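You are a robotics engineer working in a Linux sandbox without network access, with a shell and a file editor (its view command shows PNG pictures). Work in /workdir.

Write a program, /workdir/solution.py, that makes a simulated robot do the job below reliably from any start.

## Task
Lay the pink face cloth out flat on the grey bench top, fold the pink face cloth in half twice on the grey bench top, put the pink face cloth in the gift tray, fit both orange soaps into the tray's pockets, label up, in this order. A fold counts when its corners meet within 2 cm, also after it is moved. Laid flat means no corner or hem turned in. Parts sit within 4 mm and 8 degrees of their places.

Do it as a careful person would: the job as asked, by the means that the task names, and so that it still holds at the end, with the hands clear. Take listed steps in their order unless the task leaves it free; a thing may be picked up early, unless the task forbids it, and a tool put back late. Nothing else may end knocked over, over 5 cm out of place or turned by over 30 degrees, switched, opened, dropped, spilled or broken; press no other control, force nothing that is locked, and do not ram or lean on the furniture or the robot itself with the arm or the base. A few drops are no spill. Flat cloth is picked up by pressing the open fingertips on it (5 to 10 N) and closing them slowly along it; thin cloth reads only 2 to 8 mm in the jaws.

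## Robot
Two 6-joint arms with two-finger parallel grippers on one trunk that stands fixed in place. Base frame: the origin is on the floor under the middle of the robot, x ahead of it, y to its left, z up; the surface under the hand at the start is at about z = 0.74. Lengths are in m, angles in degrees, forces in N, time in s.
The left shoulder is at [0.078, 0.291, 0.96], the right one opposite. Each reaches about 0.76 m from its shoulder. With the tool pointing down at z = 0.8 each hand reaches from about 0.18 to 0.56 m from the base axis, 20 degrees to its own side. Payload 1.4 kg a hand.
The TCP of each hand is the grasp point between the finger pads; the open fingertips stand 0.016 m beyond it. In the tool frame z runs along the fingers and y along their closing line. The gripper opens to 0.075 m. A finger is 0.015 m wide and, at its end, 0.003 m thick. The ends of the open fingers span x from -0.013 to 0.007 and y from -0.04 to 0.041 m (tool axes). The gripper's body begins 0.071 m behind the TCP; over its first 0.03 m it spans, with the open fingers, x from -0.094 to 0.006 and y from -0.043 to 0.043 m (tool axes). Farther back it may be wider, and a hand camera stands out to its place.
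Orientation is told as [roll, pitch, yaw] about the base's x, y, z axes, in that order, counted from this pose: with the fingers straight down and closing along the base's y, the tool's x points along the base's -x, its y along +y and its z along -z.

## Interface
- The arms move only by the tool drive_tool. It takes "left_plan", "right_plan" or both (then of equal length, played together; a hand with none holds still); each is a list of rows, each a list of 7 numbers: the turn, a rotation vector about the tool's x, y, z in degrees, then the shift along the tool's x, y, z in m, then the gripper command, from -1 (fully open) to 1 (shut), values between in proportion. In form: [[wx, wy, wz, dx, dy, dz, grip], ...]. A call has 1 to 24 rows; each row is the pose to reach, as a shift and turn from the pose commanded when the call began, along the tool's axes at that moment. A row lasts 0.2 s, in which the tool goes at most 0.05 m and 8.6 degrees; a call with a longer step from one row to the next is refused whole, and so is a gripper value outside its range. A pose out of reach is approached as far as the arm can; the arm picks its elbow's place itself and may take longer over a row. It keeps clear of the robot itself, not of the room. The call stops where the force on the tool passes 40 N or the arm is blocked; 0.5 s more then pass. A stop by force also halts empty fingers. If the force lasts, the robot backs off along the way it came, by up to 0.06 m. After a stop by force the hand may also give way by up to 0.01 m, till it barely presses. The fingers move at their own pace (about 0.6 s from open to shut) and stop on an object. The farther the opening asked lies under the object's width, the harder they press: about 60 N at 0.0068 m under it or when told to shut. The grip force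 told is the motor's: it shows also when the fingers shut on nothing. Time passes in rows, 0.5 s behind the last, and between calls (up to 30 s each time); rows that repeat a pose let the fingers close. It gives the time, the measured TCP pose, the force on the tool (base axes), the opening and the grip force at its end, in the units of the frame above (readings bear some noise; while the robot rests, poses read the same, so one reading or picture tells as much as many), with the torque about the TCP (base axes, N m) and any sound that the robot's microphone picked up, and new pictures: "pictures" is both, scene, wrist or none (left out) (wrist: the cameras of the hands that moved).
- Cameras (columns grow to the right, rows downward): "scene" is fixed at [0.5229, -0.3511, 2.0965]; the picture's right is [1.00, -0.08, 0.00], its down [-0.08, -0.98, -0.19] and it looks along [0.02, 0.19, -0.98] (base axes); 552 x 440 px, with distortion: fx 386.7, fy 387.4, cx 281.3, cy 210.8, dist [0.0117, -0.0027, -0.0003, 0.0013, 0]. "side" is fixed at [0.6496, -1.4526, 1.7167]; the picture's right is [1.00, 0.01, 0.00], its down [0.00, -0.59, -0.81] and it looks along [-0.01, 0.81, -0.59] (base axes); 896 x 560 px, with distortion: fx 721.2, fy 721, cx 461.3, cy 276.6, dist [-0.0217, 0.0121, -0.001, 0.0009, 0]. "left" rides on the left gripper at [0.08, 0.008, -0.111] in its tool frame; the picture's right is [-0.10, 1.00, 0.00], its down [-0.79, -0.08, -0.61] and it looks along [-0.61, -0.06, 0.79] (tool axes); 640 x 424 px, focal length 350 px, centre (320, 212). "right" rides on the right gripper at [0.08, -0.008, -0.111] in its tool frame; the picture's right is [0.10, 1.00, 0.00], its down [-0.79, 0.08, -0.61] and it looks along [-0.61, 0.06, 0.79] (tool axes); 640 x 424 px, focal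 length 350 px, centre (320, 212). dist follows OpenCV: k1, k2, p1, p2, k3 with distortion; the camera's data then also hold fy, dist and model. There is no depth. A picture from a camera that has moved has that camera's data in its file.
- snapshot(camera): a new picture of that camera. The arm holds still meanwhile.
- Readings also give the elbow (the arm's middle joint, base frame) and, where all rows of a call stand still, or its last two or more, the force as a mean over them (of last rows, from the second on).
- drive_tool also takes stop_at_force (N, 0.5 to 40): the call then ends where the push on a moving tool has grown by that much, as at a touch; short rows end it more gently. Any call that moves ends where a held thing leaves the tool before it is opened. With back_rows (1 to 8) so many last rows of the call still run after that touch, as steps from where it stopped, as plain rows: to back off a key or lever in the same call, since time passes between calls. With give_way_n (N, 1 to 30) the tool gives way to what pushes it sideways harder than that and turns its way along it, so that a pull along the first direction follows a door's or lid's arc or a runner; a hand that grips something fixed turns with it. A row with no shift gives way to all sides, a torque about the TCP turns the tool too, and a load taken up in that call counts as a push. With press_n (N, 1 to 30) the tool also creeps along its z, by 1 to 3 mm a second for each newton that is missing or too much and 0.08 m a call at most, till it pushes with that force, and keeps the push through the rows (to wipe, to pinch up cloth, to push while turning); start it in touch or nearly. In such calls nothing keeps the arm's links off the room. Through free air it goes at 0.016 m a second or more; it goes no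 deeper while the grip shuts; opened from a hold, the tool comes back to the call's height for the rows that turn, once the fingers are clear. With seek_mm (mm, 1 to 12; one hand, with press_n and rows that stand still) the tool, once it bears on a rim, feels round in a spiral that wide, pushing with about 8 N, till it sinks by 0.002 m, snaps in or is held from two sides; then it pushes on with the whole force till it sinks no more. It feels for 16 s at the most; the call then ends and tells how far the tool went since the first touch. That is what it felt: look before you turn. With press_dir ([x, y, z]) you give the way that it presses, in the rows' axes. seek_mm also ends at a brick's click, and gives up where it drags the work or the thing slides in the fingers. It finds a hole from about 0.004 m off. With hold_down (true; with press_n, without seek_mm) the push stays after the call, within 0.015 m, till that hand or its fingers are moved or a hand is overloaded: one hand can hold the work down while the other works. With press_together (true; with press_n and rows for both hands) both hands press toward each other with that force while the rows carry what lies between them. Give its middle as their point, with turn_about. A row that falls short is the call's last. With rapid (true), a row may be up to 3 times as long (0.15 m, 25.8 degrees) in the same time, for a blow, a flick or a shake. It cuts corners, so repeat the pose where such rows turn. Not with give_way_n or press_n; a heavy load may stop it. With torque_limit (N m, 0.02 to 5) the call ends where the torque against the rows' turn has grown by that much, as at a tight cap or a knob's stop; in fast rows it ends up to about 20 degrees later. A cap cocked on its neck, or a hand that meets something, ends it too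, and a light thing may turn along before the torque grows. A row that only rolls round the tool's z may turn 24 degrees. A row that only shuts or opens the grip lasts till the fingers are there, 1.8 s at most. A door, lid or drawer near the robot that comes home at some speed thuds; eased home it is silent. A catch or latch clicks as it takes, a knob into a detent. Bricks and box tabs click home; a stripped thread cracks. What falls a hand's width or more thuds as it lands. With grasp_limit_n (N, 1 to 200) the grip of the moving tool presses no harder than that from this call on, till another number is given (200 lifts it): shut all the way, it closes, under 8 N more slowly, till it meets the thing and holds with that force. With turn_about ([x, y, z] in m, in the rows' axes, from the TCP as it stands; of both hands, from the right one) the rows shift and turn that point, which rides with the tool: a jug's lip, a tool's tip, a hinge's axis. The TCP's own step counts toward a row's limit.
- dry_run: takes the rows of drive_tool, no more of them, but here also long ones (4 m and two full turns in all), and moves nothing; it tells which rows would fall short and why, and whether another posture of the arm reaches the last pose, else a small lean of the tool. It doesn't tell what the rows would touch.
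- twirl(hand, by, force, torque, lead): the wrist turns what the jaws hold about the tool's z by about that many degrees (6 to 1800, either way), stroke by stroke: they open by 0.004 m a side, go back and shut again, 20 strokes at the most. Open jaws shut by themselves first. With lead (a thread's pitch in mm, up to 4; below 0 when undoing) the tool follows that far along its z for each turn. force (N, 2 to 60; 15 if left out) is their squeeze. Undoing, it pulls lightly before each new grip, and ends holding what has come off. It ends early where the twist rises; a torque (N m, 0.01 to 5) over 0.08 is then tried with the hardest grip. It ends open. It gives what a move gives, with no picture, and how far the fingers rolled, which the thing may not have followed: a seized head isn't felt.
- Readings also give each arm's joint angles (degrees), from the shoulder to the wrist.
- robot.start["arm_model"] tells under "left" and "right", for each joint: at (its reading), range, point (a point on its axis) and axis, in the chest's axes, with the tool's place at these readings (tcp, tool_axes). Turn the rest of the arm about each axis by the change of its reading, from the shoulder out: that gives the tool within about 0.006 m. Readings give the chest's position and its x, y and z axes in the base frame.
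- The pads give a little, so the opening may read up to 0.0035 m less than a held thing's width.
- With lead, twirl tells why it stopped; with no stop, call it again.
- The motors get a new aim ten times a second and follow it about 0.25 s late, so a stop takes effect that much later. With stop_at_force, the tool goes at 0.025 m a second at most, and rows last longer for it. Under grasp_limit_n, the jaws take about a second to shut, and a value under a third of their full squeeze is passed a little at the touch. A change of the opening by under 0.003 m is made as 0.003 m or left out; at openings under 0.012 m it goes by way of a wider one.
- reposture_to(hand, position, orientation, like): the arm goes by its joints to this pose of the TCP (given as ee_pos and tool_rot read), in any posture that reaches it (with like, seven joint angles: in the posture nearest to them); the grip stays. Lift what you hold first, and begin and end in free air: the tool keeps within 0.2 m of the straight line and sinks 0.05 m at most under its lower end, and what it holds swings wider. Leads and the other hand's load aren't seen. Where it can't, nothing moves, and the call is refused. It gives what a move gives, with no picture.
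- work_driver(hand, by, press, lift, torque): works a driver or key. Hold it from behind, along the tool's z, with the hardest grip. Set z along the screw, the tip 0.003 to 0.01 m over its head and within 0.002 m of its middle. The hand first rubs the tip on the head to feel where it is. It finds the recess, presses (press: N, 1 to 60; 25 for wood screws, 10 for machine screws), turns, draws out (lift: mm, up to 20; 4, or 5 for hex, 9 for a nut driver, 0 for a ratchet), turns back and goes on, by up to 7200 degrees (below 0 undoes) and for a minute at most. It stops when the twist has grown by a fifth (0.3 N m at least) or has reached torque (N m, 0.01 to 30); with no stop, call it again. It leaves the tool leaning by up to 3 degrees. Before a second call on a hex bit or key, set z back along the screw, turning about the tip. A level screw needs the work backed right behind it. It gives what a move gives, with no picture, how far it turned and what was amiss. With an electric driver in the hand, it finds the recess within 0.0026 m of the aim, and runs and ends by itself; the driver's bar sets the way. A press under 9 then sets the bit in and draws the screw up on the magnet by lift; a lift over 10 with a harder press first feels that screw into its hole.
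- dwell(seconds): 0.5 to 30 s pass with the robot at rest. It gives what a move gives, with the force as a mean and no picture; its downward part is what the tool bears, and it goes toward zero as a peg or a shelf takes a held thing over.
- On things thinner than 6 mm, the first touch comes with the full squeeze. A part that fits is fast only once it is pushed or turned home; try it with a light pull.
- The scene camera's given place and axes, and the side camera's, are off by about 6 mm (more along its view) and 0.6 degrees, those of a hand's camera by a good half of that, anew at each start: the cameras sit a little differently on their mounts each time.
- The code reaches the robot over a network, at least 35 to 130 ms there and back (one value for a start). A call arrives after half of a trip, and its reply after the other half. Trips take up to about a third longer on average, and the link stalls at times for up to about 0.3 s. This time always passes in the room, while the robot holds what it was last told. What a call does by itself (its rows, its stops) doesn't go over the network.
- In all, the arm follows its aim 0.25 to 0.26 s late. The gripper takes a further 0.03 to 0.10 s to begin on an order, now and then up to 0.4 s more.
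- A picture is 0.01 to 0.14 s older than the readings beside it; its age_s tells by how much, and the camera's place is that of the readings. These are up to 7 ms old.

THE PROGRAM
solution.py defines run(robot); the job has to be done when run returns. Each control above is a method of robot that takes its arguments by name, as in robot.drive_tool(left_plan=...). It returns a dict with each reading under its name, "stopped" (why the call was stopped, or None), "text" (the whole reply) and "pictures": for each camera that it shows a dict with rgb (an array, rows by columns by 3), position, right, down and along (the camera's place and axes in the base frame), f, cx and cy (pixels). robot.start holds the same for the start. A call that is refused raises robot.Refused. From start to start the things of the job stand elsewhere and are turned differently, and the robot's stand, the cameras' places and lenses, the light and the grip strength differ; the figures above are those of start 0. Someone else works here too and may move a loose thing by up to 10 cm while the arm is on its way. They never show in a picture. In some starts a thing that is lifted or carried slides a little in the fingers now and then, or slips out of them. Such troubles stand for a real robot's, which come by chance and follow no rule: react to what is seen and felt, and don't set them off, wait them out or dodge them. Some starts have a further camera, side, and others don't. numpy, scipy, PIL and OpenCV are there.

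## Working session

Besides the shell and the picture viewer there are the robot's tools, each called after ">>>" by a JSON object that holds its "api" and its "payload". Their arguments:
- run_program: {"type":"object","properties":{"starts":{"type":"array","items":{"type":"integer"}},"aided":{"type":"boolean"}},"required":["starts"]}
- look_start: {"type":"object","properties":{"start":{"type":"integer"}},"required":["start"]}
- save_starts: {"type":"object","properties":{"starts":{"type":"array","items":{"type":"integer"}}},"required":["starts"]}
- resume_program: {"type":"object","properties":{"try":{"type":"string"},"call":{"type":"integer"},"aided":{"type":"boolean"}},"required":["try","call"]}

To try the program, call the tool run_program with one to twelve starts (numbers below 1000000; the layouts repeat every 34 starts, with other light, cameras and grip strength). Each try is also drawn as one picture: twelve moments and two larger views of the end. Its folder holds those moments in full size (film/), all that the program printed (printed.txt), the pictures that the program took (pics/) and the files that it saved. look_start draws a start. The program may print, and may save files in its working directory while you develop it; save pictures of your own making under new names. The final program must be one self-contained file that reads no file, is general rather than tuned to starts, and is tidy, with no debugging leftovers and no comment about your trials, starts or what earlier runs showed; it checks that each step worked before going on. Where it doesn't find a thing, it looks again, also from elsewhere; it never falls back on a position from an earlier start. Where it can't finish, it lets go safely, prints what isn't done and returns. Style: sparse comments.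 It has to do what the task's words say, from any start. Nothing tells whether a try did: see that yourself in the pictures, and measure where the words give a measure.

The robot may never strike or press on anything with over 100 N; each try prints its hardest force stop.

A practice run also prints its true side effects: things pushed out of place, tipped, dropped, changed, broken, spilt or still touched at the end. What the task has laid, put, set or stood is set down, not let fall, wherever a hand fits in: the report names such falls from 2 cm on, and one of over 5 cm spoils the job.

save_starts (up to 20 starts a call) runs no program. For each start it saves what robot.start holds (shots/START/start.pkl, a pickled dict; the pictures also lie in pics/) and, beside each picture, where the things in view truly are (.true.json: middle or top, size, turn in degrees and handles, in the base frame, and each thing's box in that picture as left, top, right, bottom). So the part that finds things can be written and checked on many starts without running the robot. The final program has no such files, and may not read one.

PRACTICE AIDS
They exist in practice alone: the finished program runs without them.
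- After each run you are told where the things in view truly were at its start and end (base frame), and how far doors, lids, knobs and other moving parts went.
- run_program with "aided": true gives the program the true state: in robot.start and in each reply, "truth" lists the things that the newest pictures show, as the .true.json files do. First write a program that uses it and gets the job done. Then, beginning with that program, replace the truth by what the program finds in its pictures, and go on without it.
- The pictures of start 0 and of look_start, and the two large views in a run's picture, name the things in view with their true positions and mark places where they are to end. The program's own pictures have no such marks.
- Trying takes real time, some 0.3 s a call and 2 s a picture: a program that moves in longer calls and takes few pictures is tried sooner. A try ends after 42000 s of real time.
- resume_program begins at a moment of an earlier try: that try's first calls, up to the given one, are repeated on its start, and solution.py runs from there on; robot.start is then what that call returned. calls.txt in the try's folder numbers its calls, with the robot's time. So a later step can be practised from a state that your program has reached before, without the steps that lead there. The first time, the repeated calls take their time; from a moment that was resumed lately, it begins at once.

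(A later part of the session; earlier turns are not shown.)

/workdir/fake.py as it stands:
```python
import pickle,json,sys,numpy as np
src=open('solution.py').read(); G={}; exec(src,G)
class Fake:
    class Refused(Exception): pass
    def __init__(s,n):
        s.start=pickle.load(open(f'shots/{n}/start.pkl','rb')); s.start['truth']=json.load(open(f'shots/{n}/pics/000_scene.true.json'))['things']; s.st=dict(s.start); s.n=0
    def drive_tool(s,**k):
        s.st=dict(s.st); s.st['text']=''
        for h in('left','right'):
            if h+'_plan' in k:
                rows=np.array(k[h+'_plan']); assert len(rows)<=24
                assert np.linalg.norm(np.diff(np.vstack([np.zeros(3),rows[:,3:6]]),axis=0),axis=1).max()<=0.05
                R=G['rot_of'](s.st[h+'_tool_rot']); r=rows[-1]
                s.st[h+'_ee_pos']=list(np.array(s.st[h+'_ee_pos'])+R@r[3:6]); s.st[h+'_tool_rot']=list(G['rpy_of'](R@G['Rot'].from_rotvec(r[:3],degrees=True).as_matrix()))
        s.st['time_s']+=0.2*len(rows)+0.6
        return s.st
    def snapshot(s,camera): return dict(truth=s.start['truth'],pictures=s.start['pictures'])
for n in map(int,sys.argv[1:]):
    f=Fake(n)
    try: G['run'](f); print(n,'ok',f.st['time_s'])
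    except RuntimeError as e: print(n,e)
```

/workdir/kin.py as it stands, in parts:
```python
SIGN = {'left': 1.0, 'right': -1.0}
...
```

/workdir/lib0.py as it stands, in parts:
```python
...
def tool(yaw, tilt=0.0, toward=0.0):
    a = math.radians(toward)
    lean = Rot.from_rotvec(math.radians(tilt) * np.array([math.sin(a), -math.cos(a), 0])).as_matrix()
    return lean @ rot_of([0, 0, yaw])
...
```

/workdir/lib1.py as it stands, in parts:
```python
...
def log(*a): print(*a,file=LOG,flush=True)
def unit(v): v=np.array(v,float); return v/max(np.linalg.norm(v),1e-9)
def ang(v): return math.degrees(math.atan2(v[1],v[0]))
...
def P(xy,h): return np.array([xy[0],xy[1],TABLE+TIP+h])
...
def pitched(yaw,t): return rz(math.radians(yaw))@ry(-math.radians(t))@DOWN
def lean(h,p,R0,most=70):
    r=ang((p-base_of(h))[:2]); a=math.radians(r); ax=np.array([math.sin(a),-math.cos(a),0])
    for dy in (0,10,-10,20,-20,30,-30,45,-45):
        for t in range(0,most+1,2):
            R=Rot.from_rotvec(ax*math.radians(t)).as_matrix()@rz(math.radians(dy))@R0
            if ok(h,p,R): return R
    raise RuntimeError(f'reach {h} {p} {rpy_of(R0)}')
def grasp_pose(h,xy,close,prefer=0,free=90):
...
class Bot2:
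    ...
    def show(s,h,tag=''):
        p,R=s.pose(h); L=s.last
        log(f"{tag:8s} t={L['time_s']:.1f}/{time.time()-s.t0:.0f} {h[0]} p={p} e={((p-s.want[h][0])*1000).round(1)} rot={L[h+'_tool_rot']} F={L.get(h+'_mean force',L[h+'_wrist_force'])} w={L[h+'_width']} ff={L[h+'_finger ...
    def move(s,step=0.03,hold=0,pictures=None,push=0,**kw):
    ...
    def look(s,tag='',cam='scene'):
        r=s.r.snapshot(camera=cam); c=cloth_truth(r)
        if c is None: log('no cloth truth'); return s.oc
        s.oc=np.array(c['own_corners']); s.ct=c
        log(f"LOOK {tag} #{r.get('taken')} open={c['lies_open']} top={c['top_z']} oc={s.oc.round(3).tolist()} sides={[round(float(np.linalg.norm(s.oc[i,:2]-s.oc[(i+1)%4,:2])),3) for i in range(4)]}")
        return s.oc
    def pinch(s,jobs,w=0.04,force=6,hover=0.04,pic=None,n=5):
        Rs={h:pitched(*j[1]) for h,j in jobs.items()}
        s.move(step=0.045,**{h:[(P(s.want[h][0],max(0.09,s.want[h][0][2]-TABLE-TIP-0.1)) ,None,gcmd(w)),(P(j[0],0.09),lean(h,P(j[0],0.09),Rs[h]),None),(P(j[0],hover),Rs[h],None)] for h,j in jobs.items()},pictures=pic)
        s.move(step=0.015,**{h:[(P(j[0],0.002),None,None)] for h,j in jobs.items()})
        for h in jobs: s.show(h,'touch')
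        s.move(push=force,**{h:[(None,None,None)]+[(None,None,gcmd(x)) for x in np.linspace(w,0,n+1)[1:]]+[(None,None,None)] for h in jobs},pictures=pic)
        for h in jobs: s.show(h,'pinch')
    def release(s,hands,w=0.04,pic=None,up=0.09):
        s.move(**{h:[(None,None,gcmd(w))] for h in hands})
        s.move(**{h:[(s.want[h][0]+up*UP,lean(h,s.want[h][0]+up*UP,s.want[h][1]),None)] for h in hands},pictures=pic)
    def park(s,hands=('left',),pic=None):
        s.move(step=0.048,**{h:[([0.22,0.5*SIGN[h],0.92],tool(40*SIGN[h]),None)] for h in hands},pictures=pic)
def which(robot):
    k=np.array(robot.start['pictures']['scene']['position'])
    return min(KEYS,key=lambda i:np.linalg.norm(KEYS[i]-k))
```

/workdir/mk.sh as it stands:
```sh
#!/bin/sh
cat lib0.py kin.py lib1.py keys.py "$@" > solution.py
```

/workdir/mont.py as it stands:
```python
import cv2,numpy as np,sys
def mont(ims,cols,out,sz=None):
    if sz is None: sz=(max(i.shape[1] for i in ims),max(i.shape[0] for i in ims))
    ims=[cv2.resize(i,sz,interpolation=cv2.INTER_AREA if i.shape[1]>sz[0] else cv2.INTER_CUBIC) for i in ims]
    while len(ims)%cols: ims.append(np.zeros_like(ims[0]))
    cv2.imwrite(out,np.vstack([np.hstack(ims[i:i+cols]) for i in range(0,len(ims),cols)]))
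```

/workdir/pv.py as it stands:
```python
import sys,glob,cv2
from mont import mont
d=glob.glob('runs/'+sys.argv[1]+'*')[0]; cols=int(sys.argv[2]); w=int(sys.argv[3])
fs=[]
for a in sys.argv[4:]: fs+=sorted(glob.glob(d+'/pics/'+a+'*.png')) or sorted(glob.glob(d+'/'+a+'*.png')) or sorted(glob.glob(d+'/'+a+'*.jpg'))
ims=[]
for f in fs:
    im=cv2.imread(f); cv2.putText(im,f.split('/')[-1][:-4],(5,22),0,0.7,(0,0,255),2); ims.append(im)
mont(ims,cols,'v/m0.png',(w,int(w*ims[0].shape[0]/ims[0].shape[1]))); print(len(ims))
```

```bash
cd /workdir; for n in 0 4 7 1 20 8 11 17 21 22 26 33; do echo == $n; grep -h "LOOK\|GAPS\|  |" runs/006_start$n/log.txt | sed 's/oc=.*sides/sides/; s/#None//' | cut -c1-150; done
```

```text
== 0
LOOK pull2 # open=0.88 top=0.763 sides=[0.265, 0.254, 0.177, 0.239]
LOOK untuck3 var0 f=0.054 # open=0.81 top=0.77 sides=[0.266, 0.267, 0.188, 0.217]
   | ['stopped in row 4 (left hand): the held thing left the tool; the commanded pose is now the measured one']
LOOK pull3 # open=0.97 top=0.76 sides=[0.268, 0.268, 0.256, 0.256]
LOOK fold1 # open=0.44 top=0.78 sides=[0.112, 0.266, 0.145, 0.082]
GAPS [112, 145] [[61.0, -94.0], [118.0, 84.0]]
LOOK fold2 # open=0.22 top=0.797 sides=[0.029, 0.128, 0.135, 0.114]
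GAPS [29, 135, 114, 128, 123, 88] [[-29.0, 3.0], [117.0, 67.0], [-100.0, 55.0], [46.0, 119.0], [17.0, 122.0], [-71.0, 52.0]]
LOOK carry # open=0.12 top=0.877 sides=[0.015, 0.105, 0.089, 0.077]
LOOK moved # open=0.19 top=0.797 sides=[0.029, 0.12, 0.117, 0.105]
GAPS [29, 117, 105, 120, 110, 84] [[-29.0, -2.0], [106.0, 49.0], [-87.0, 59.0], [48.0, 110.0], [19.0, 108.0], [-58.0, 61.0]]
== 4
LOOK pull2 # open=0.92 top=0.758 sides=[0.266, 0.261, 0.178, 0.236]
LOOK untuck3 var1 f=0.053 # open=0.44 top=0.789 sides=[0.245, 0.21, 0.088, 0.153]
LOOK pull3 # open=0.67 top=0.776 sides=[0.262, 0.238, 0.099, 0.183]
LOOK untuck3 var1 f=0.070 # open=0.32 top=0.794 sides=[0.133, 0.14, 0.161, 0.028]
LOOK pull3 # open=0.28 top=0.794 sides=[0.101, 0.128, 0.158, 0.029]
LOOK untuck3 var1 f=0.071 # open=0.28 top=0.804 sides=[0.054, 0.177, 0.107, 0.106]
LOOK fold1 # open=0.28 top=0.796 sides=[0.068, 0.141, 0.048, 0.13]
GAPS [68, 48] [[45.0, 51.0], [18.0, -45.0]]
== 7
LOOK pull2 # open=0.92 top=0.763 sides=[0.265, 0.262, 0.183, 0.248]
LOOK untuck3 var2 f=0.047 # open=0.82 top=0.767 sides=[0.268, 0.268, 0.157, 0.219]
LOOK pull3 # open=0.87 top=0.781 sides=[0.267, 0.268, 0.155, 0.22]
LOOK pull3 # open=0.89 top=0.772 sides=[0.266, 0.264, 0.166, 0.231]
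== 1
LOOK pull2 # open=0.8 top=0.766 sides=[0.232, 0.26, 0.173, 0.257]
LOOK untuck3 var0 f=0.051 # open=0.85 top=0.763 sides=[0.262, 0.267, 0.163, 0.214]
LOOK pull3 # open=0.98 top=0.756 sides=[0.263, 0.262, 0.26, 0.261]
LOOK fold1 # open=0.49 top=0.774 sides=[0.009, 0.26, 0.129, 0.221]
GAPS [9, 129] [[-3.0, 9.0], [108.0, 70.0]]
LOOK fold2 # open=0.3 top=0.793 sides=[0.026, 0.068, 0.127, 0.078]
GAPS [26, 127, 78, 68, 66, 61] [[5.0, -26.0], [106.0, 70.0], [-40.0, -67.0], [61.0, 29.0], [66.0, 3.0], [-45.0, -41.0]]
LOOK carry # open=0.15 top=0.884 sides=[0.025, 0.027, 0.07, 0.068]
LOOK moved # open=0.25 top=0.788 sides=[0.028, 0.043, 0.089, 0.072]
GAPS [28, 89, 72, 43, 17, 54] [[7.0, -27.0], [38.0, 81.0], [-32.0, -65.0], [-1.0, 43.0], [6.0, 16.0], [-39.0, -38.0]]
== 20
LOOK pull2 # open=0.92 top=0.758 sides=[0.267, 0.26, 0.177, 0.238]
LOOK untuck3 var1 f=0.054 # open=0.4 top=0.797 sides=[0.231, 0.134, 0.126, 0.124]
LOOK pull3 # open=0.43 top=0.797 sides=[0.232, 0.111, 0.182, 0.101]
== 8
LOOK pull2 # open=0.81 top=0.77 sides=[0.267, 0.238, 0.174, 0.251]
LOOK pull3 # open=0.85 top=0.769 sides=[0.268, 0.267, 0.13, 0.262]
LOOK untuck3 var2 f=0.069 # open=0.68 top=0.786 sides=[0.266, 0.261, 0.115, 0.216]
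LOOK pull3 # open=0.8 top=0.78 sides=[0.267, 0.252, 0.117, 0.256]
== 11
LOOK pull2 # open=0.86 top=0.77 sides=[0.267, 0.225, 0.18, 0.233]
LOOK untuck3 var0 f=0.050 # open=0.77 top=0.768 sides=[0.265, 0.265, 0.189, 0.202]
LOOK pull3 # open=0.74 top=0.768 sides=[0.267, 0.267, 0.181, 0.189]
LOOK pull3 # open=0.74 top=0.771 sides=[0.267, 0.265, 0.179, 0.184]
== 17
LOOK pull2 # open=0.88 top=0.764 sides=[0.267, 0.251, 0.175, 0.25]
LOOK untuck3 var1 f=0.051 # open=0.53 top=0.794 sides=[0.246, 0.231, 0.106, 0.157]
LOOK pull3 # open=0.55 top=0.795 sides=[0.249, 0.227, 0.11, 0.17]
LOOK untuck3 var1 f=0.094 # open=0.34 top=0.79 sides=[0.093, 0.072, 0.067, 0.089]
LOOK pull3 # open=0.3 top=0.796 sides=[0.05, 0.075, 0.059, 0.066]
== 21
LOOK pull2 # open=0.89 top=0.759 sides=[0.265, 0.255, 0.177, 0.245]
LOOK untuck3 var2 f=0.053 # open=0.84 top=0.775 sides=[0.268, 0.267, 0.158, 0.21]
LOOK pull3 # open=0.86 top=0.775 sides=[0.266, 0.263, 0.159, 0.211]
LOOK untuck3 var2 f=0.070 # open=0.63 top=0.789 sides=[0.266, 0.266, 0.134, 0.169]
LOOK pull3 # open=0.67 top=0.792 sides=[0.263, 0.267, 0.144, 0.176]
== 22
LOOK pull2 # open=0.87 top=0.764 sides=[0.267, 0.247, 0.176, 0.248]
LOOK untuck3 var0 f=0.051 # open=0.79 top=0.77 sides=[0.266, 0.266, 0.184, 0.215]
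LOOK pull3 # open=0.78 top=0.761 sides=[0.263, 0.265, 0.129, 0.243]
LOOK pull3 # open=0.79 top=0.762 sides=[0.263, 0.26, 0.135, 0.238]
== 26
LOOK pull2 # open=0.85 top=0.767 sides=[0.266, 0.239, 0.17, 0.248]
LOOK untuck3 var1 f=0.050 # open=0.54 top=0.786 sides=[0.247, 0.239, 0.093, 0.179]
LOOK pull3 # open=0.55 top=0.786 sides=[0.248, 0.237, 0.088, 0.204]
LOOK untuck3 var1 f=0.101 # open=0.29 top=0.8 sides=[0.13, 0.062, 0.095, 0.114]
LOOK untuck1 var1 f=0.086 # open=0.41 top=0.779 sides=[0.138, 0.082, 0.132, 0.155]
LOOK pull1 # open=0.41 top=0.772 sides=[0.139, 0.086, 0.13, 0.152]
   | ['left hand out of reach, approached as far as the arm can: row 21 (row 21: the arm would meet the other arm; short by 0.01 m and 2.0 degrees)']
   | ['left hand out of reach, approached as far as the arm can: row 3 (row 3: the arm would meet the other arm; short by 0.008 m and 0.0 degrees)']
   | ['right hand out of reach, approached as far as the arm can: row 1 (row 1: the arm would meet the other arm; short by 0.025 m and 1.0 degrees)']
   | ["right hand out of reach, approached as far as the arm can: row 18 (row 18: the arm would meet the robot's body; short by 0.013 m and 5.0 degree
LOOK fold1 # open=0.42 top=0.773 sides=[0.14, 0.085, 0.125, 0.157]
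GAPS [140, 125] [[91.0, 106.0], [119.0, 39.0]]
   | ['stops so far: 1, the hardest at 45 N', 'stopped in row 2 (left hand): the force on the tool passed its limit at 45 N (the readings are from aft
   | ['stops so far: 1, the hardest at 45 N']
   | ['stops so far: 1, the hardest at 45 N']
   | ['stops so far: 1, the hardest at 45 N']
   | ['stops so far: 1, the hardest at 45 N']
LOOK fold2 # open=0.23 top=0.799 sides=[0.096, 0.084, 0.122, 0.074]
GAPS [96, 122, 74, 84, 139, 128] [[90.0, -33.0], [117.0, -34.0], [17.0, 72.0], [44.0, 71.0], [134.0, 38.0], [-73.0, 105.0]]
   | ['stops so far: 1, the hardest at 45 N']
   | ['stops so far: 1, the hardest at 45 N']
   | ['stops so far: 1, the hardest at 45 N']
   | ['stops so far: 1, the hardest at 45 N', 'stopped in row 4 (left hand): the held thing left the tool; the commanded pose is now the measured one'
   | ['stops so far: 1, the hardest at 45 N']
LOOK carry # open=0.14 top=0.905 sides=[0.072, 0.081, 0.101, 0.061]
   | ['stops so far: 1, the hardest at 45 N']
   | ['stops so far: 1, the hardest at 45 N']
   | ['stops so far: 1, the hardest at 45 N']
   | ['stops so far: 1, the hardest at 45 N']
LOOK moved # open=0.26 top=0.8 sides=[0.1, 0.124, 0.128, 0.099]
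GAPS [100, 128, 99, 124, 149, 166] [[87.0, -50.0], [123.0, -34.0], [12.0, 98.0], [48.0, 114.0], [135.0, 64.0], [-75.0, 148.0]]
== 33
LOOK pull2 # open=0.77 top=0.769 sides=[0.207, 0.244, 0.178, 0.19]
LOOK untuck3 var2 f=0.043 # open=0.75 top=0.773 sides=[0.205, 0.263, 0.163, 0.191]
LOOK pull3 # open=0.75 top=0.771 sides=[0.201, 0.266, 0.159, 0.199]
LOOK untuck0 var2 f=0.051 # open=0.66 top=0.79 sides=[0.192, 0.264, 0.172, 0.175]
LOOK pull0 # open=0.77 top=0.776 sides=[0.234, 0.266, 0.183, 0.182]
LOOK untuck3 var2 f=0.040 # open=0.77 top=0.776 sides=[0.234, 0.266, 0.18, 0.183]
```

```bash
cd /workdir; python3 pv.py 006_start1/ 5 384 0 >/dev/null; ls runs/006_start1/pics | grep png | tr '\n' ' '; python3 - <<'E'
import glob,cv2
from mont import mont
fs=[f for f in sorted(glob.glob('runs/006_start1/pics/*.png')) if '000_' not in f]
ims=[]
for f in fs[:30]:
    im=cv2.imread(f)
    if 'scene' in f: im=im[60:230,180:400]
    im=cv2.resize(im,(320,212),interpolation=cv2.INTER_AREA); cv2.putText(im,f.split('/')[-1][:-4],(5,16),0,0.5,(0,0,255),1); ims.append(im)
mont(ims,6,'v/m0.png')
E
```

```text
000_left.png 000_right.png 000_scene.png 000_side.png 012_scene.png 013_left.png 016_left.png 017_left.png 018_left.png 024_scene.png 034_scene.png 035_left.png 038_left.png 040_left.png 040_scene.png 041_left.png 041_scene.png 043_left.png 046_scene.png 047_left.png 049_left.png 051_left.png 051_scene.png 054_left.png 056_scene.png 057_left.png 058_left.png 061_left.png 062_left.png 062_scene.png 063_side.png 064_left.png 066_left.png 069_scene.png Traceback (most recent call last):
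  File "/workdir/pv.py", line 9, in <module>
    mont(ims,cols,'v/m0.png',(w,int(w*ims[0].shape[0]/ims[0].shape[1]))); print(len(ims))
                                      ~~~^^^
IndexError: list index out of range
```

View /workdir/v/m0.png

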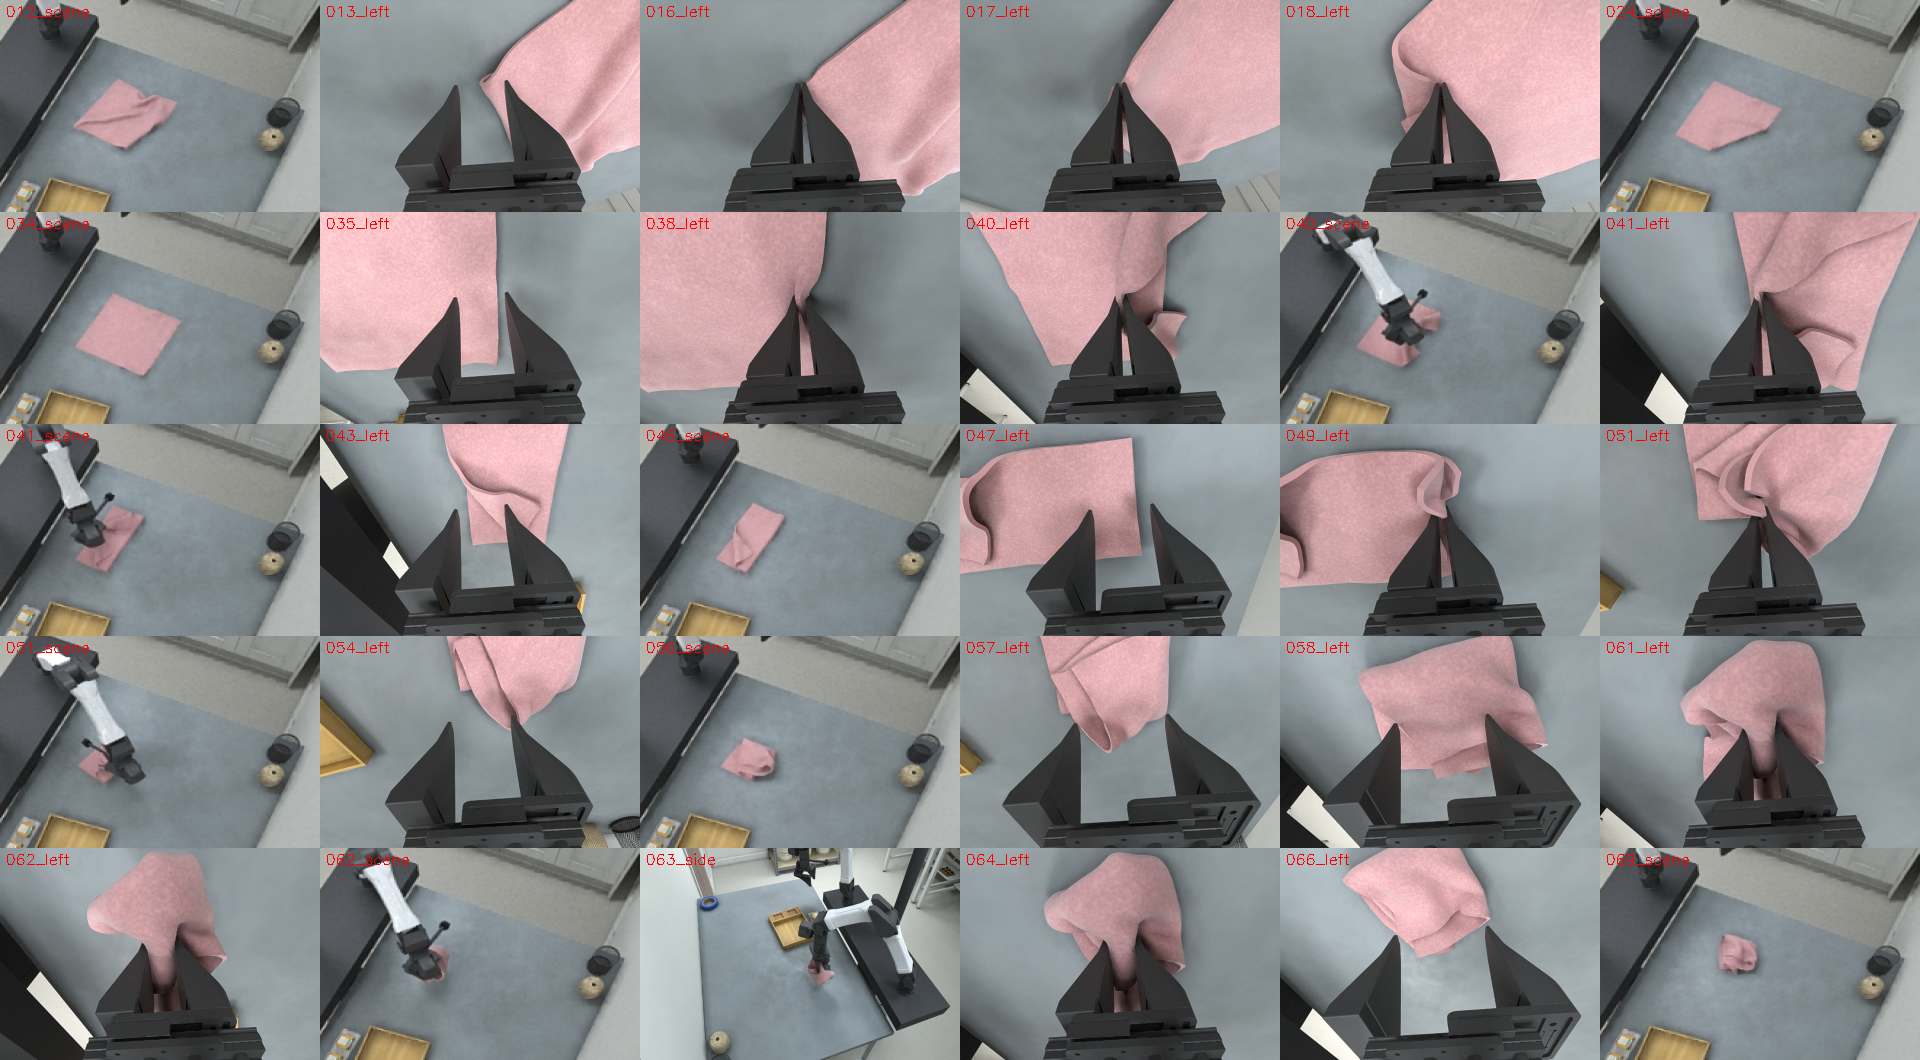

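```bash
cd /workdir; cat > ex.py <<'E'
S=0.26
def carry(b,h,pts,yaw,step=0.02,pic=None,t=0):
    b.move(step=step,**{h:[(P(xy,z),lean(h,P(xy,z),pitched(yaw,t)),None) for xy,z in pts]},pictures=pic); b.show(h,'carry')
def carry2(b,paths,Rs,step=0.02,pic=None,hold=0):
    b.move(step=step,pictures=pic,hold=hold,**{h:[(P(xy,z),lean(h,P(xy,z),Rs[h]),None) for xy,z in paths[h]] for h in paths})
    for h in paths: b.show(h,'carry2')
def diag(b,k):
    oc=b.oc[:,:2]; return unit(np.array(b.ct['centre'][:2])-oc[k])
def pull(b,k,to,z=0.02,h='left'):
    d=diag(b,k); xy=b.oc[k,:2]+0.02*d
    y0,t=grasp_pose(h,xy,ang(d)+90); b.pinch({h:(xy,(y0,t))}); to=np.array(to); d=unit(to-xy); L=np.linalg.norm(to-xy)
    carry(b,h,[(xy+d*min(0.01,L/3),z),(to-d*min(0.02,L/3),z),(to,0.004)],y0,step=0.03); b.release([h]); b.park([h]); b.look(f'pull{k}')
def gaps(b,pairs): log('GAPS',[round(float(np.linalg.norm(b.oc[i,:2]-b.oc[j,:2]))*1000) for i,j in pairs],[((b.oc[i,:2]-b.oc[j,:2])*1000).round().astype(int).tolist() for i,j in pairs[:3]])
ALL=[(0,1),(3,2),(0,3),(1,2),(0,2),(1,3)]
def tri(a,c,top,end):
    return [(a+(c-a)*f,z) for f,z in ((0.05,0.25*top),(0.38,0.92*top),(0.5,top),(0.62,0.92*top),(0.95,end+0.2*top),(1,end))]
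def lay(b,y,var,x0=0.27):
    oc=b.oc[:,:2]; v=unit(oc[1]-oc[2]); u=np.array([v[1],-v[0]]); jobs={}
    for h,k in (('left',1),('right',2)):
        d=unit(u-SIGN[h]*v); xy=oc[k]+0.02*d; jobs[h]=(xy,grasp_pose(h,xy,ang(d)+90))
    b.pinch(jobs); turn=-ang(u); Rs={h:tool(jobs[h][1][0]+turn) for h in SIGN}; W=0.115
    def pts(L): return {h:[((x0+x,y+SIGN[h]*W),z) for x,z in L] for h in SIGN}
    A=pts([(0.14,0.16),(0.28,0.275)])
    for h in SIGN: A[h].insert(0,(jobs[h][0],0.05))
    carry2(b,A,Rs,step=0.025,hold=4); b.look('hang','side')
    if var==0: carry2(b,pts([(0.255,0.26),(0.20,0.225),(0.10,0.12),(0.03,0.035),(0,0.006)]),Rs,step=0.02)
    if var==1: carry2(b,pts([(0.255,0.26),(0.20,0.225),(0.10,0.12),(0.03,0.035),(0,0.006)]),Rs,step=0.04)
    if var==2: carry2(b,pts([(0.24,0.245),(0.12,0.125),(0.03,0.035),(0,0.006)]),Rs,step=0.04)
    b.release(list(SIGN)); b.park(list(SIGN)); b.look(f'laid{var}')
def flat(b):
    o=b.oc[:,:2]; return min(np.linalg.norm(o[i]-o[(i+1)%4]) for i in range(4))>0.25
def fold1(b,var):
    oc=b.oc[:,:2].copy(); u=unit(oc[0]+oc[3]-oc[1]-oc[2]); v=unit(oc[0]+oc[1]-oc[2]-oc[3]); jobs={}; paths={}
    for h,k,j in (('left',1,0),('right',2,3)):
        w=-SIGN[h]*v
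        if var==0: off=0.013*(u+w); close=ang(u+w)+90; back=0.013*(w-u); op=0.036
        if var==1: off=0.002*u+0.022*w; close=ang(u); back=0.022*w-0.008*u; op=0.04
        if var==2: off=0.012*u+0.002*w; close=ang(v); back=0.008*w-0.012*u; op=0.04
        if var==3: off=0.003*(u+w); close=ang(u+w); back=0.008*(w-u); op=0.045
        xy=oc[k]+off; jobs[h]=(xy,grasp_pose(h,xy,close)); paths[h]=tri(xy,oc[j]+back,0.10,0.010)
    b.pinch(jobs,w=op,pic='wrist'); Rs={h:pitched(*jobs[h][1]) for h in SIGN}
    carry2(b,paths,Rs,pic='wrist'); b.release(list(SIGN),w=0.03,up=0.05,pic='wrist'); b.park(list(SIGN)); b.look(f'fold1 var{var}'); gaps(b,ALL[:2])
    return u,v
def begin(robot):
    b=Bot2(robot); b.look('begin'); return b
E
cat > e5.py <<'E'
def main(robot):
    b=begin(robot); n=which(robot)
    i=[0,4,7,1,20,8,11,17,21,22,26,33].index(n)
    b.park(list(SIGN))
    if i%2==0: pull(b,2,(0.30,0.03),0.03)
    else:
        pull(b,1,(0.29,0.27),0.02)
        if np.linalg.norm(b.oc[2,:2]-[0.06,-0.3])>0.55 or np.linalg.norm(b.oc[2,:2]-b.oc[1,:2])<0.2: pull(b,2,(0.30,0.03),0.03)
    for it in range(2):
        lay(b,0.15,(i+it)%3)
        if flat(b): break
    else: return
    u,v=fold1(b,i//3)
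    o=b.oc[:,:2]
    if max(np.linalg.norm(o[0]-o[1]),np.linalg.norm(o[2]-o[3]))>0.04: return
    var=i%3; side=[0.06,0.035,0.05][var]; w=[0.04,0.04,0.05][var]
    xy=(o[0]+o[1])/2-side*u-[0.002,0.002,0.01][var]*v; to=(o[2]+o[3])/2-side*u+0.01*v
    y0,t=grasp_pose('left',xy,ang(v),free=20); b.pinch({'left':(xy,(y0,t))},w=w,pic='wrist')
    carry(b,'left',tri(xy,to,0.10,0.018),y0,t=t,pic='wrist'); b.release(['left'],w=0.04,up=0.05,pic='wrist')
    b.park(); b.look(f'fold2 var{var}'); gaps(b,ALL)
def run(robot):
    import traceback
    try: main(robot)
    except Exception: log('  | EXC',traceback.format_exc()[-300:])
E
./mk.sh ex.py e5.py; python3 fake.py 1 ; tail -3 log.txt; cat > sm.sh <<'E'
r=$1; shift
for n in "$@"; do echo == $n; grep -h "LOOK\|GAPS\|  |" runs/${r}_start$n/log.txt | grep -v "begin\|hang\|stops so far: ., the hardest at .. N'\]" | sed 's/oc=.*sides/sides/; s/#None//; s/LOOK //' | cut -c1-170; done
E
```

```text
1 ok 77.40000000000002
   | ['']
   | ['']
LOOK laid1 #None open=0.4 top=0.791 oc=[[0.512, 0.242, 0.743], [0.402, 0.179, 0.75], [0.48, 0.116, 0.748], [0.617, 0.178, 0.743]] sides=[0.127, 0.1, 0.15, 0.123]
```

>>> {"api": "run_program", "payload": {"starts": [0,4,7,1,20,8,11,17,21,22,26,33], "aided": true}}

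```text
start 0: the program ran to its end; ended at 61 s after 29 calls; force stops 0; side effects: none; picture: runs/007_start0/film.png
truly, at the start (base frame, m): pink face cloth middle [0.621, 0.231, 0.757], its own corners [[0.614, 0.257, 0.742], [0.493, 0.218, 0.745], [0.547, 0.137, 0.75], [0.703, 0.164, 0.743]], 41% lying open; grey bench top top [0.595, -0.13, 0.74], turned -90.0 degrees; gift tray top [0.548, -0.199, 0.745], turned 151.0 degrees; wooden gift tray middle [0.521, -0.184, 0.756], turned 151.0 degrees; lemongrass guest soap middle [0.28, -0.236, 0.754], turned -98.0 degrees; lemongrass guest soap middle [0.269, -0.313, 0.754], turned -98.0 degrees; white soap tray middle [0.275, -0.274, 0.744], turned -98.0 degrees
truly, at the end (base frame, m): pink face cloth middle [0.367, 0.141, 0.745], its own corners [[0.512, 0.255, 0.743], [0.247, 0.287, 0.744], [0.23, 0.035, 0.743], [0.477, -0.009, 0.744]], 94% lying open; grey bench top top [0.595, -0.13, 0.74], turned -90.0 degrees; gift tray top [0.548, -0.199, 0.745], turned 151.0 degrees; wooden gift tray middle [0.521, -0.184, 0.756], turned 151.0 degrees; lemongrass guest soap middle [0.28, -0.236, 0.754], turned -98.0 degrees; lemongrass guest soap middle [0.269, -0.313, 0.754], turned -98.0 degrees

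start 4: the program ran to its end; ended at 103 s after 39 calls; force stops 0; side effects: none; picture: runs/007_start4/film.png
truly, at the start (base frame, m): pink face cloth middle [0.625, 0.208, 0.755], its own corners [[0.624, 0.242, 0.742], [0.502, 0.247, 0.746], [0.527, 0.112, 0.743], [0.686, 0.118, 0.743]], 48% lying open; grey bench top top [0.545, -0.18, 0.74], turned -90.0 degrees; gift tray top [0.438, -0.208, 0.745], turned -79.0 degrees; wooden gift tray middle [0.444, -0.238, 0.756], turned -79.0 degrees; lemongrass guest soap middle [0.237, -0.267, 0.754], turned -87.0 degrees; lemongrass guest soap middle [0.241, -0.345, 0.754], turned -87.0 degrees; white soap tray middle [0.239, -0.306, 0.744], turned -87.0 degrees
truly, at the end (base frame, m): pink face cloth middle [0.476, 0.145, 0.747], its own corners [[0.533, 0.273, 0.743], [0.57, 0.264, 0.743], [0.551, 0.011, 0.743], [0.501, 0.006, 0.743]], 56% lying open; grey bench top top [0.545, -0.18, 0.74], turned -90.0 degrees; gift tray top [0.438, -0.208, 0.745], turned -79.0 degrees; wooden gift tray middle [0.444, -0.238, 0.756], turned -79.0 degrees; lemongrass guest soap middle [0.237, -0.267, 0.754], turned -87.0 degrees; lemongrass guest soap middle [0.241, -0.345, 0.754], turned -87.0 degrees; white soap tray middle [0.239, -0.306, 0.744], turned -87.0 degrees

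start 7: the program ran to its end; ended at 84 s after 38 calls; force stops 0; side effects: none; picture: runs/007_start7/film.png
truly, at the start (base frame, m): pink face cloth middle [0.592, 0.236, 0.757], its own corners [[0.582, 0.262, 0.743], [0.467, 0.206, 0.746], [0.527, 0.141, 0.753], [0.682, 0.186, 0.743]], 40% lying open; grey bench top top [0.545, -0.13, 0.74], turned -90.0 degrees; gift tray top [0.512, -0.282, 0.745], turned -116.0 degrees; wooden gift tray middle [0.499, -0.31, 0.756], turned -116.0 degrees; lemongrass guest soap middle [0.248, -0.222, 0.754], turned -95.0 degrees; lemongrass guest soap middle [0.241, -0.3, 0.754], turned -95.0 degrees; white soap tray middle [0.244, -0.261, 0.744], turned -95.0 degrees
truly, at the end (base frame, m): pink face cloth middle [0.368, 0.136, 0.743], its own corners [[0.512, 0.252, 0.745], [0.253, 0.285, 0.746], [0.224, 0.022, 0.747], [0.485, -0.014, 0.743]], 100% lying open; grey bench top top [0.545, -0.13, 0.74], turned -90.0 degrees; gift tray top [0.512, -0.282, 0.745], turned -116.0 degrees; wooden gift tray middle [0.499, -0.31, 0.756], turned -116.0 degrees; lemongrass guest soap middle [0.248, -0.222, 0.754], turned -95.0 degrees; lemongrass guest soap middle [0.241, -0.3, 0.754], turned -95.0 degrees

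start 1: the program ran to its end; ended at 89 s after 29 calls; force stops 0; side effects: none; picture: runs/007_start1/film.png
truly, at the start (base frame, m): pink face cloth middle [0.524, 0.221, 0.757], its own corners [[0.512, 0.242, 0.743], [0.402, 0.179, 0.75], [0.48, 0.116, 0.748], [0.617, 0.178, 0.743]], 40% lying open; grey bench top top [0.545, -0.18, 0.74], turned -90.0 degrees; gift tray top [0.403, -0.285, 0.745], turned -84.0 degrees; wooden gift tray middle [0.406, -0.315, 0.756], turned -84.0 degrees; lemongrass guest soap middle [0.24, -0.281, 0.754], turned -90.0 degrees; lemongrass guest soap middle [0.24, -0.359, 0.754], turned -90.0 degrees; white soap tray middle [0.24, -0.32, 0.744], turned -90.0 degrees
truly, at the end (base frame, m): pink face cloth middle [0.393, 0.142, 0.743], its own corners [[0.523, 0.274, 0.743], [0.263, 0.279, 0.743], [0.26, 0.016, 0.745], [0.522, 0.006, 0.743]], 100% lying open; grey bench top top [0.545, -0.18, 0.74], turned -90.0 degrees; gift tray top [0.403, -0.285, 0.745], turned -84.0 degrees; wooden gift tray middle [0.406, -0.315, 0.756], turned -84.0 degrees; lemongrass guest soap middle [0.24, -0.281, 0.754], turned -90.0 degrees; lemongrass guest soap middle [0.24, -0.359, 0.754], turned -90.0 degrees; white soap tray middle [0.24, -0.32, 0.744], turned -90.0 degrees

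start 20: the program ran to its end; ended at 60 s after 28 calls; force stops 0; side effects: none; picture: runs/007_start20/film.png
truly, at the start (base frame, m): pink face cloth middle [0.581, 0.247, 0.755], its own corners [[0.58, 0.279, 0.742], [0.459, 0.284, 0.748], [0.482, 0.154, 0.743], [0.641, 0.157, 0.743]], 47% lying open; grey bench top top [0.595, -0.18, 0.74], turned -90.0 degrees; gift tray top [0.473, -0.265, 0.745], turned -90.0 degrees; wooden gift tray middle [0.473, -0.296, 0.756], turned -90.0 degrees; lemongrass guest soap middle [0.282, -0.262, 0.754], turned -102.0 degrees; lemongrass guest soap middle [0.266, -0.338, 0.754], turned -102.0 degrees; white soap tray middle [0.274, -0.3, 0.744], turned -102.0 degrees
truly, at the end (base frame, m): pink face cloth middle [0.372, 0.141, 0.743], its own corners [[0.517, 0.26, 0.743], [0.251, 0.285, 0.745], [0.227, 0.023, 0.747], [0.489, -0.006, 0.743]], 100% lying open; grey bench top top [0.595, -0.18, 0.74], turned -90.0 degrees; gift tray top [0.473, -0.265, 0.745], turned -90.0 degrees; wooden gift tray middle [0.473, -0.296, 0.756], turned -90.0 degrees; lemongrass guest soap middle [0.282, -0.262, 0.754], turned -102.0 degrees; lemongrass guest soap middle [0.266, -0.338, 0.754], turned -102.0 degrees

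start 8: the program ran to its end; ended at 80 s after 31 calls; force stops 0; side effects: none; picture: runs/007_start8/film.png
truly, at the start (base frame, m): pink face cloth middle [0.598, 0.228, 0.756], its own corners [[0.598, 0.267, 0.743], [0.469, 0.212, 0.75], [0.531, 0.127, 0.745], [0.693, 0.175, 0.744]], 43% lying open; grey bench top top [0.545, -0.18, 0.74], turned -90.0 degrees; gift tray top [0.481, -0.342, 0.745], turned 159.0 degrees; wooden gift tray middle [0.452, -0.33, 0.756], turned 159.0 degrees; lemongrass guest soap middle [0.235, -0.284, 0.754], turned -98.0 degrees; lemongrass guest soap middle [0.224, -0.362, 0.754], turned -98.0 degrees; white soap tray middle [0.23, -0.323, 0.744], turned -98.0 degrees
truly, at the end (base frame, m): pink face cloth middle [0.389, 0.153, 0.744], its own corners [[0.463, 0.285, 0.743], [0.261, 0.284, 0.748], [0.257, 0.026, 0.751], [0.466, 0.017, 0.743]], 86% lying open; grey bench top top [0.545, -0.18, 0.74], turned -90.0 degrees; gift tray top [0.481, -0.342, 0.745], turned 159.0 degrees; wooden gift tray middle [0.452, -0.33, 0.756], turned 159.0 degrees; lemongrass guest soap middle [0.235, -0.284, 0.754], turned -98.0 degrees; lemongrass guest soap middle [0.224, -0.362, 0.754], turned -98.0 degrees; white soap tray middle [0.23, -0.323, 0.744], turned -98.0 degrees

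start 11: the program ran to its end; ended at 49 s after 30 calls; force stops 0; side effects: none; picture: runs/007_start11/film.png
truly, at the start (base frame, m): pink face cloth middle [0.587, 0.236, 0.757], its own corners [[0.582, 0.262, 0.743], [0.458, 0.246, 0.749], [0.508, 0.158, 0.747], [0.655, 0.157, 0.743]], 40% lying open; grey bench top top [0.595, -0.18, 0.74], turned -90.0 degrees; gift tray top [0.488, -0.293, 0.745], turned -78.0 degrees; wooden gift tray middle [0.495, -0.323, 0.756], turned -78.0 degrees; lemongrass guest soap middle [0.3, -0.281, 0.754], turned -99.0 degrees; lemongrass guest soap middle [0.289, -0.358, 0.754], turned -99.0 degrees; white soap tray middle [0.295, -0.319, 0.744], turned -99.0 degrees
truly, at the end (base frame, m): pink face cloth middle [0.427, 0.137, 0.746], its own corners [[0.562, 0.273, 0.743], [0.296, 0.248, 0.746], [0.286, 0.022, 0.751], [0.458, 0.052, 0.744]], 85% lying open; grey bench top top [0.595, -0.18, 0.74], turned -90.0 degrees; gift tray top [0.488, -0.293, 0.745], turned -78.0 degrees; wooden gift tray middle [0.495, -0.323, 0.756], turned -78.0 degrees; lemongrass guest soap middle [0.3, -0.281, 0.754], turned -99.0 degrees; lemongrass guest soap middle [0.289, -0.358, 0.754], turned -99.0 degrees; white soap tray middle [0.295, -0.319, 0.744], turned -99.0 degrees

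start 17: the program ran to its end; ended at 47 s after 20 calls; force stops 0; side effects: none; picture: runs/007_start17/film.png
truly, at the start (base frame, m): pink face cloth middle [0.605, 0.187, 0.758], its own corners [[0.597, 0.212, 0.743], [0.477, 0.178, 0.745], [0.516, 0.142, 0.761], [0.68, 0.114, 0.743]], 38% lying open; grey bench top top [0.595, -0.23, 0.74], turned -90.0 degrees; gift tray top [0.544, -0.348, 0.745], turned -177.0 degrees; wooden gift tray middle [0.513, -0.35, 0.756], turned -177.0 degrees; lemongrass guest soap middle [0.294, -0.308, 0.754], turned -85.0 degrees; lemongrass guest soap middle [0.301, -0.386, 0.754], turned -85.0 degrees; white soap tray middle [0.297, -0.347, 0.744], turned -85.0 degrees
truly, at the end (base frame, m): pink face cloth middle [0.439, 0.256, 0.75], its own corners [[0.476, 0.239, 0.743], [0.254, 0.274, 0.747], [0.494, 0.284, 0.754], [0.567, 0.188, 0.743]], 50% lying open; grey bench top top [0.595, -0.23, 0.74], turned -90.0 degrees; gift tray top [0.544, -0.348, 0.745], turned -177.0 degrees; wooden gift tray middle [0.513, -0.35, 0.756], turned -177.0 degrees; lemongrass guest soap middle [0.294, -0.308, 0.754], turned -85.0 degrees; lemongrass guest soap middle [0.301, -0.386, 0.754], turned -85.0 degrees; white soap tray middle [0.297, -0.347, 0.744], turned -85.0 degrees

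start 21: the program ran to its end; ended at 88 s after 36 calls; force stops 0; side effects: none; picture: runs/007_start21/film.png
truly, at the start (base frame, m): pink face cloth middle [0.557, 0.273, 0.755], its own corners [[0.559, 0.304, 0.742], [0.438, 0.312, 0.748], [0.453, 0.185, 0.743], [0.614, 0.181, 0.743]], 47% lying open; grey bench top top [0.545, -0.13, 0.74], turned -90.0 degrees; gift tray top [0.505, -0.283, 0.745], turned -108.0 degrees; wooden gift tray middle [0.495, -0.313, 0.756], turned -108.0 degrees; lemongrass guest soap middle [0.234, -0.212, 0.754], turned -89.0 degrees; lemongrass guest soap middle [0.236, -0.29, 0.754], turned -89.0 degrees; white soap tray middle [0.235, -0.251, 0.744], turned -89.0 degrees
truly, at the end (base frame, m): pink face cloth middle [0.453, 0.082, 0.753], its own corners [[0.507, 0.007, 0.749], [0.513, -0.005, 0.745], [0.511, 0.033, 0.748], [0.511, 0.03, 0.743]], 28% lying open; grey bench top top [0.545, -0.13, 0.74], turned -90.0 degrees; gift tray top [0.505, -0.283, 0.745], turned -108.0 degrees; wooden gift tray middle [0.495, -0.313, 0.756], turned -108.0 degrees; lemongrass guest soap middle [0.234, -0.212, 0.754], turned -89.0 degrees; lemongrass guest soap middle [0.236, -0.29, 0.754], turned -89.0 degrees; white soap tray middle [0.235, -0.251, 0.744], turned -89.0 degrees

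start 22: the program ran to its end; ended at 78 s after 38 calls; force stops 0; side effects: none; picture: runs/007_start22/film.png
truly, at the start (base frame, m): pink face cloth middle [0.577, 0.281, 0.757], its own corners [[0.554, 0.291, 0.743], [0.449, 0.281, 0.745], [0.486, 0.268, 0.76], [0.64, 0.197, 0.743]], 36% lying open; grey bench top top [0.545, -0.13, 0.74], turned -90.0 degrees; gift tray top [0.484, -0.338, 0.745], turned 144.0 degrees; wooden gift tray middle [0.459, -0.32, 0.756], turned 144.0 degrees; lemongrass guest soap middle [0.24, -0.231, 0.754], turned -90.0 degrees; lemongrass guest soap middle [0.24, -0.309, 0.754], turned -90.0 degrees; white soap tray middle [0.24, -0.27, 0.744], turned -90.0 degrees
truly, at the end (base frame, m): pink face cloth middle [0.368, 0.134, 0.743], its own corners [[0.516, 0.251, 0.743], [0.252, 0.279, 0.747], [0.225, 0.018, 0.745], [0.48, -0.015, 0.743]], 99% lying open; grey bench top top [0.545, -0.13, 0.74], turned -90.0 degrees; gift tray top [0.484, -0.338, 0.745], turned 144.0 degrees; wooden gift tray middle [0.459, -0.32, 0.756], turned 144.0 degrees; lemongrass guest soap middle [0.24, -0.231, 0.754], turned -90.0 degrees; lemongrass guest soap middle [0.24, -0.309, 0.754], turned -90.0 degrees; white soap tray middle [0.24, -0.27, 0.744], turned -90.0 degrees

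start 26: the program ran to its end; ended at 66 s after 29 calls; force stops 0; side effects: none; picture: runs/007_start26/film.png
truly, at the start (base frame, m): pink face cloth middle [0.571, 0.231, 0.758], its own corners [[0.551, 0.254, 0.743], [0.446, 0.227, 0.745], [0.48, 0.222, 0.762], [0.642, 0.149, 0.743]], 35% lying open; grey bench top top [0.545, -0.18, 0.74], turned -90.0 degrees; gift tray top [0.415, -0.39, 0.745], turned 76.0 degrees; wooden gift tray middle [0.422, -0.36, 0.756], turned 76.0 degrees; lemongrass guest soap middle [0.237, -0.279, 0.754], turned -95.0 degrees; lemongrass guest soap middle [0.231, -0.356, 0.754], turned -95.0 degrees; white soap tray middle [0.234, -0.317, 0.744], turned -95.0 degrees
truly, at the end (base frame, m): pink face cloth middle [0.372, 0.126, 0.743], its own corners [[0.524, 0.232, 0.743], [0.263, 0.281, 0.746], [0.221, 0.023, 0.743], [0.478, -0.031, 0.743]], 100% lying open; grey bench top top [0.545, -0.18, 0.74], turned -90.0 degrees; gift tray top [0.396, -0.45, 0.745], turned 76.0 degrees; wooden gift tray middle [0.404, -0.42, 0.756], turned 76.0 degrees; lemongrass guest soap middle [0.237, -0.279, 0.754], turned -95.0 degrees; lemongrass guest soap middle [0.231, -0.356, 0.754], turned -95.0 degrees; white soap tray middle [0.234, -0.317, 0.744], turned -95.0 degrees

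start 33: the program ran to its end; ended at 61 s after 38 calls; force stops 0; side effects: none; picture: runs/007_start33/film.png
truly, at the start (base frame, m): pink face cloth middle [0.558, 0.271, 0.756], its own corners [[0.548, 0.295, 0.743], [0.43, 0.263, 0.745], [0.481, 0.191, 0.752], [0.643, 0.202, 0.743]], 40% lying open; grey bench top top [0.545, -0.13, 0.74], turned -90.0 degrees; gift tray top [0.461, -0.246, 0.745], turned -119.0 degrees; wooden gift tray middle [0.445, -0.273, 0.756], turned -119.0 degrees; lemongrass guest soap middle [0.232, -0.236, 0.754], turned -103.0 degrees; lemongrass guest soap middle [0.214, -0.312, 0.754], turned -103.0 degrees; white soap tray middle [0.223, -0.274, 0.744], turned -103.0 degrees
truly, at the end (base frame, m): pink face cloth middle [0.372, 0.179, 0.747], its own corners [[0.407, 0.269, 0.743], [0.241, 0.238, 0.757], [0.294, 0.014, 0.746], [0.469, 0.082, 0.744]], 75% lying open; grey bench top top [0.545, -0.13, 0.74], turned -90.0 degrees; gift tray top [0.461, -0.246, 0.745], turned -119.0 degrees; wooden gift tray middle [0.445, -0.273, 0.756], turned -119.0 degrees; lemongrass guest soap middle [0.232, -0.236, 0.754], turned -103.0 degrees; lemongrass guest soap middle [0.214, -0.312, 0.754], turned -103.0 degrees; white soap tray middle [0.223, -0.274, 0.744], turned -103.0 degrees
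```

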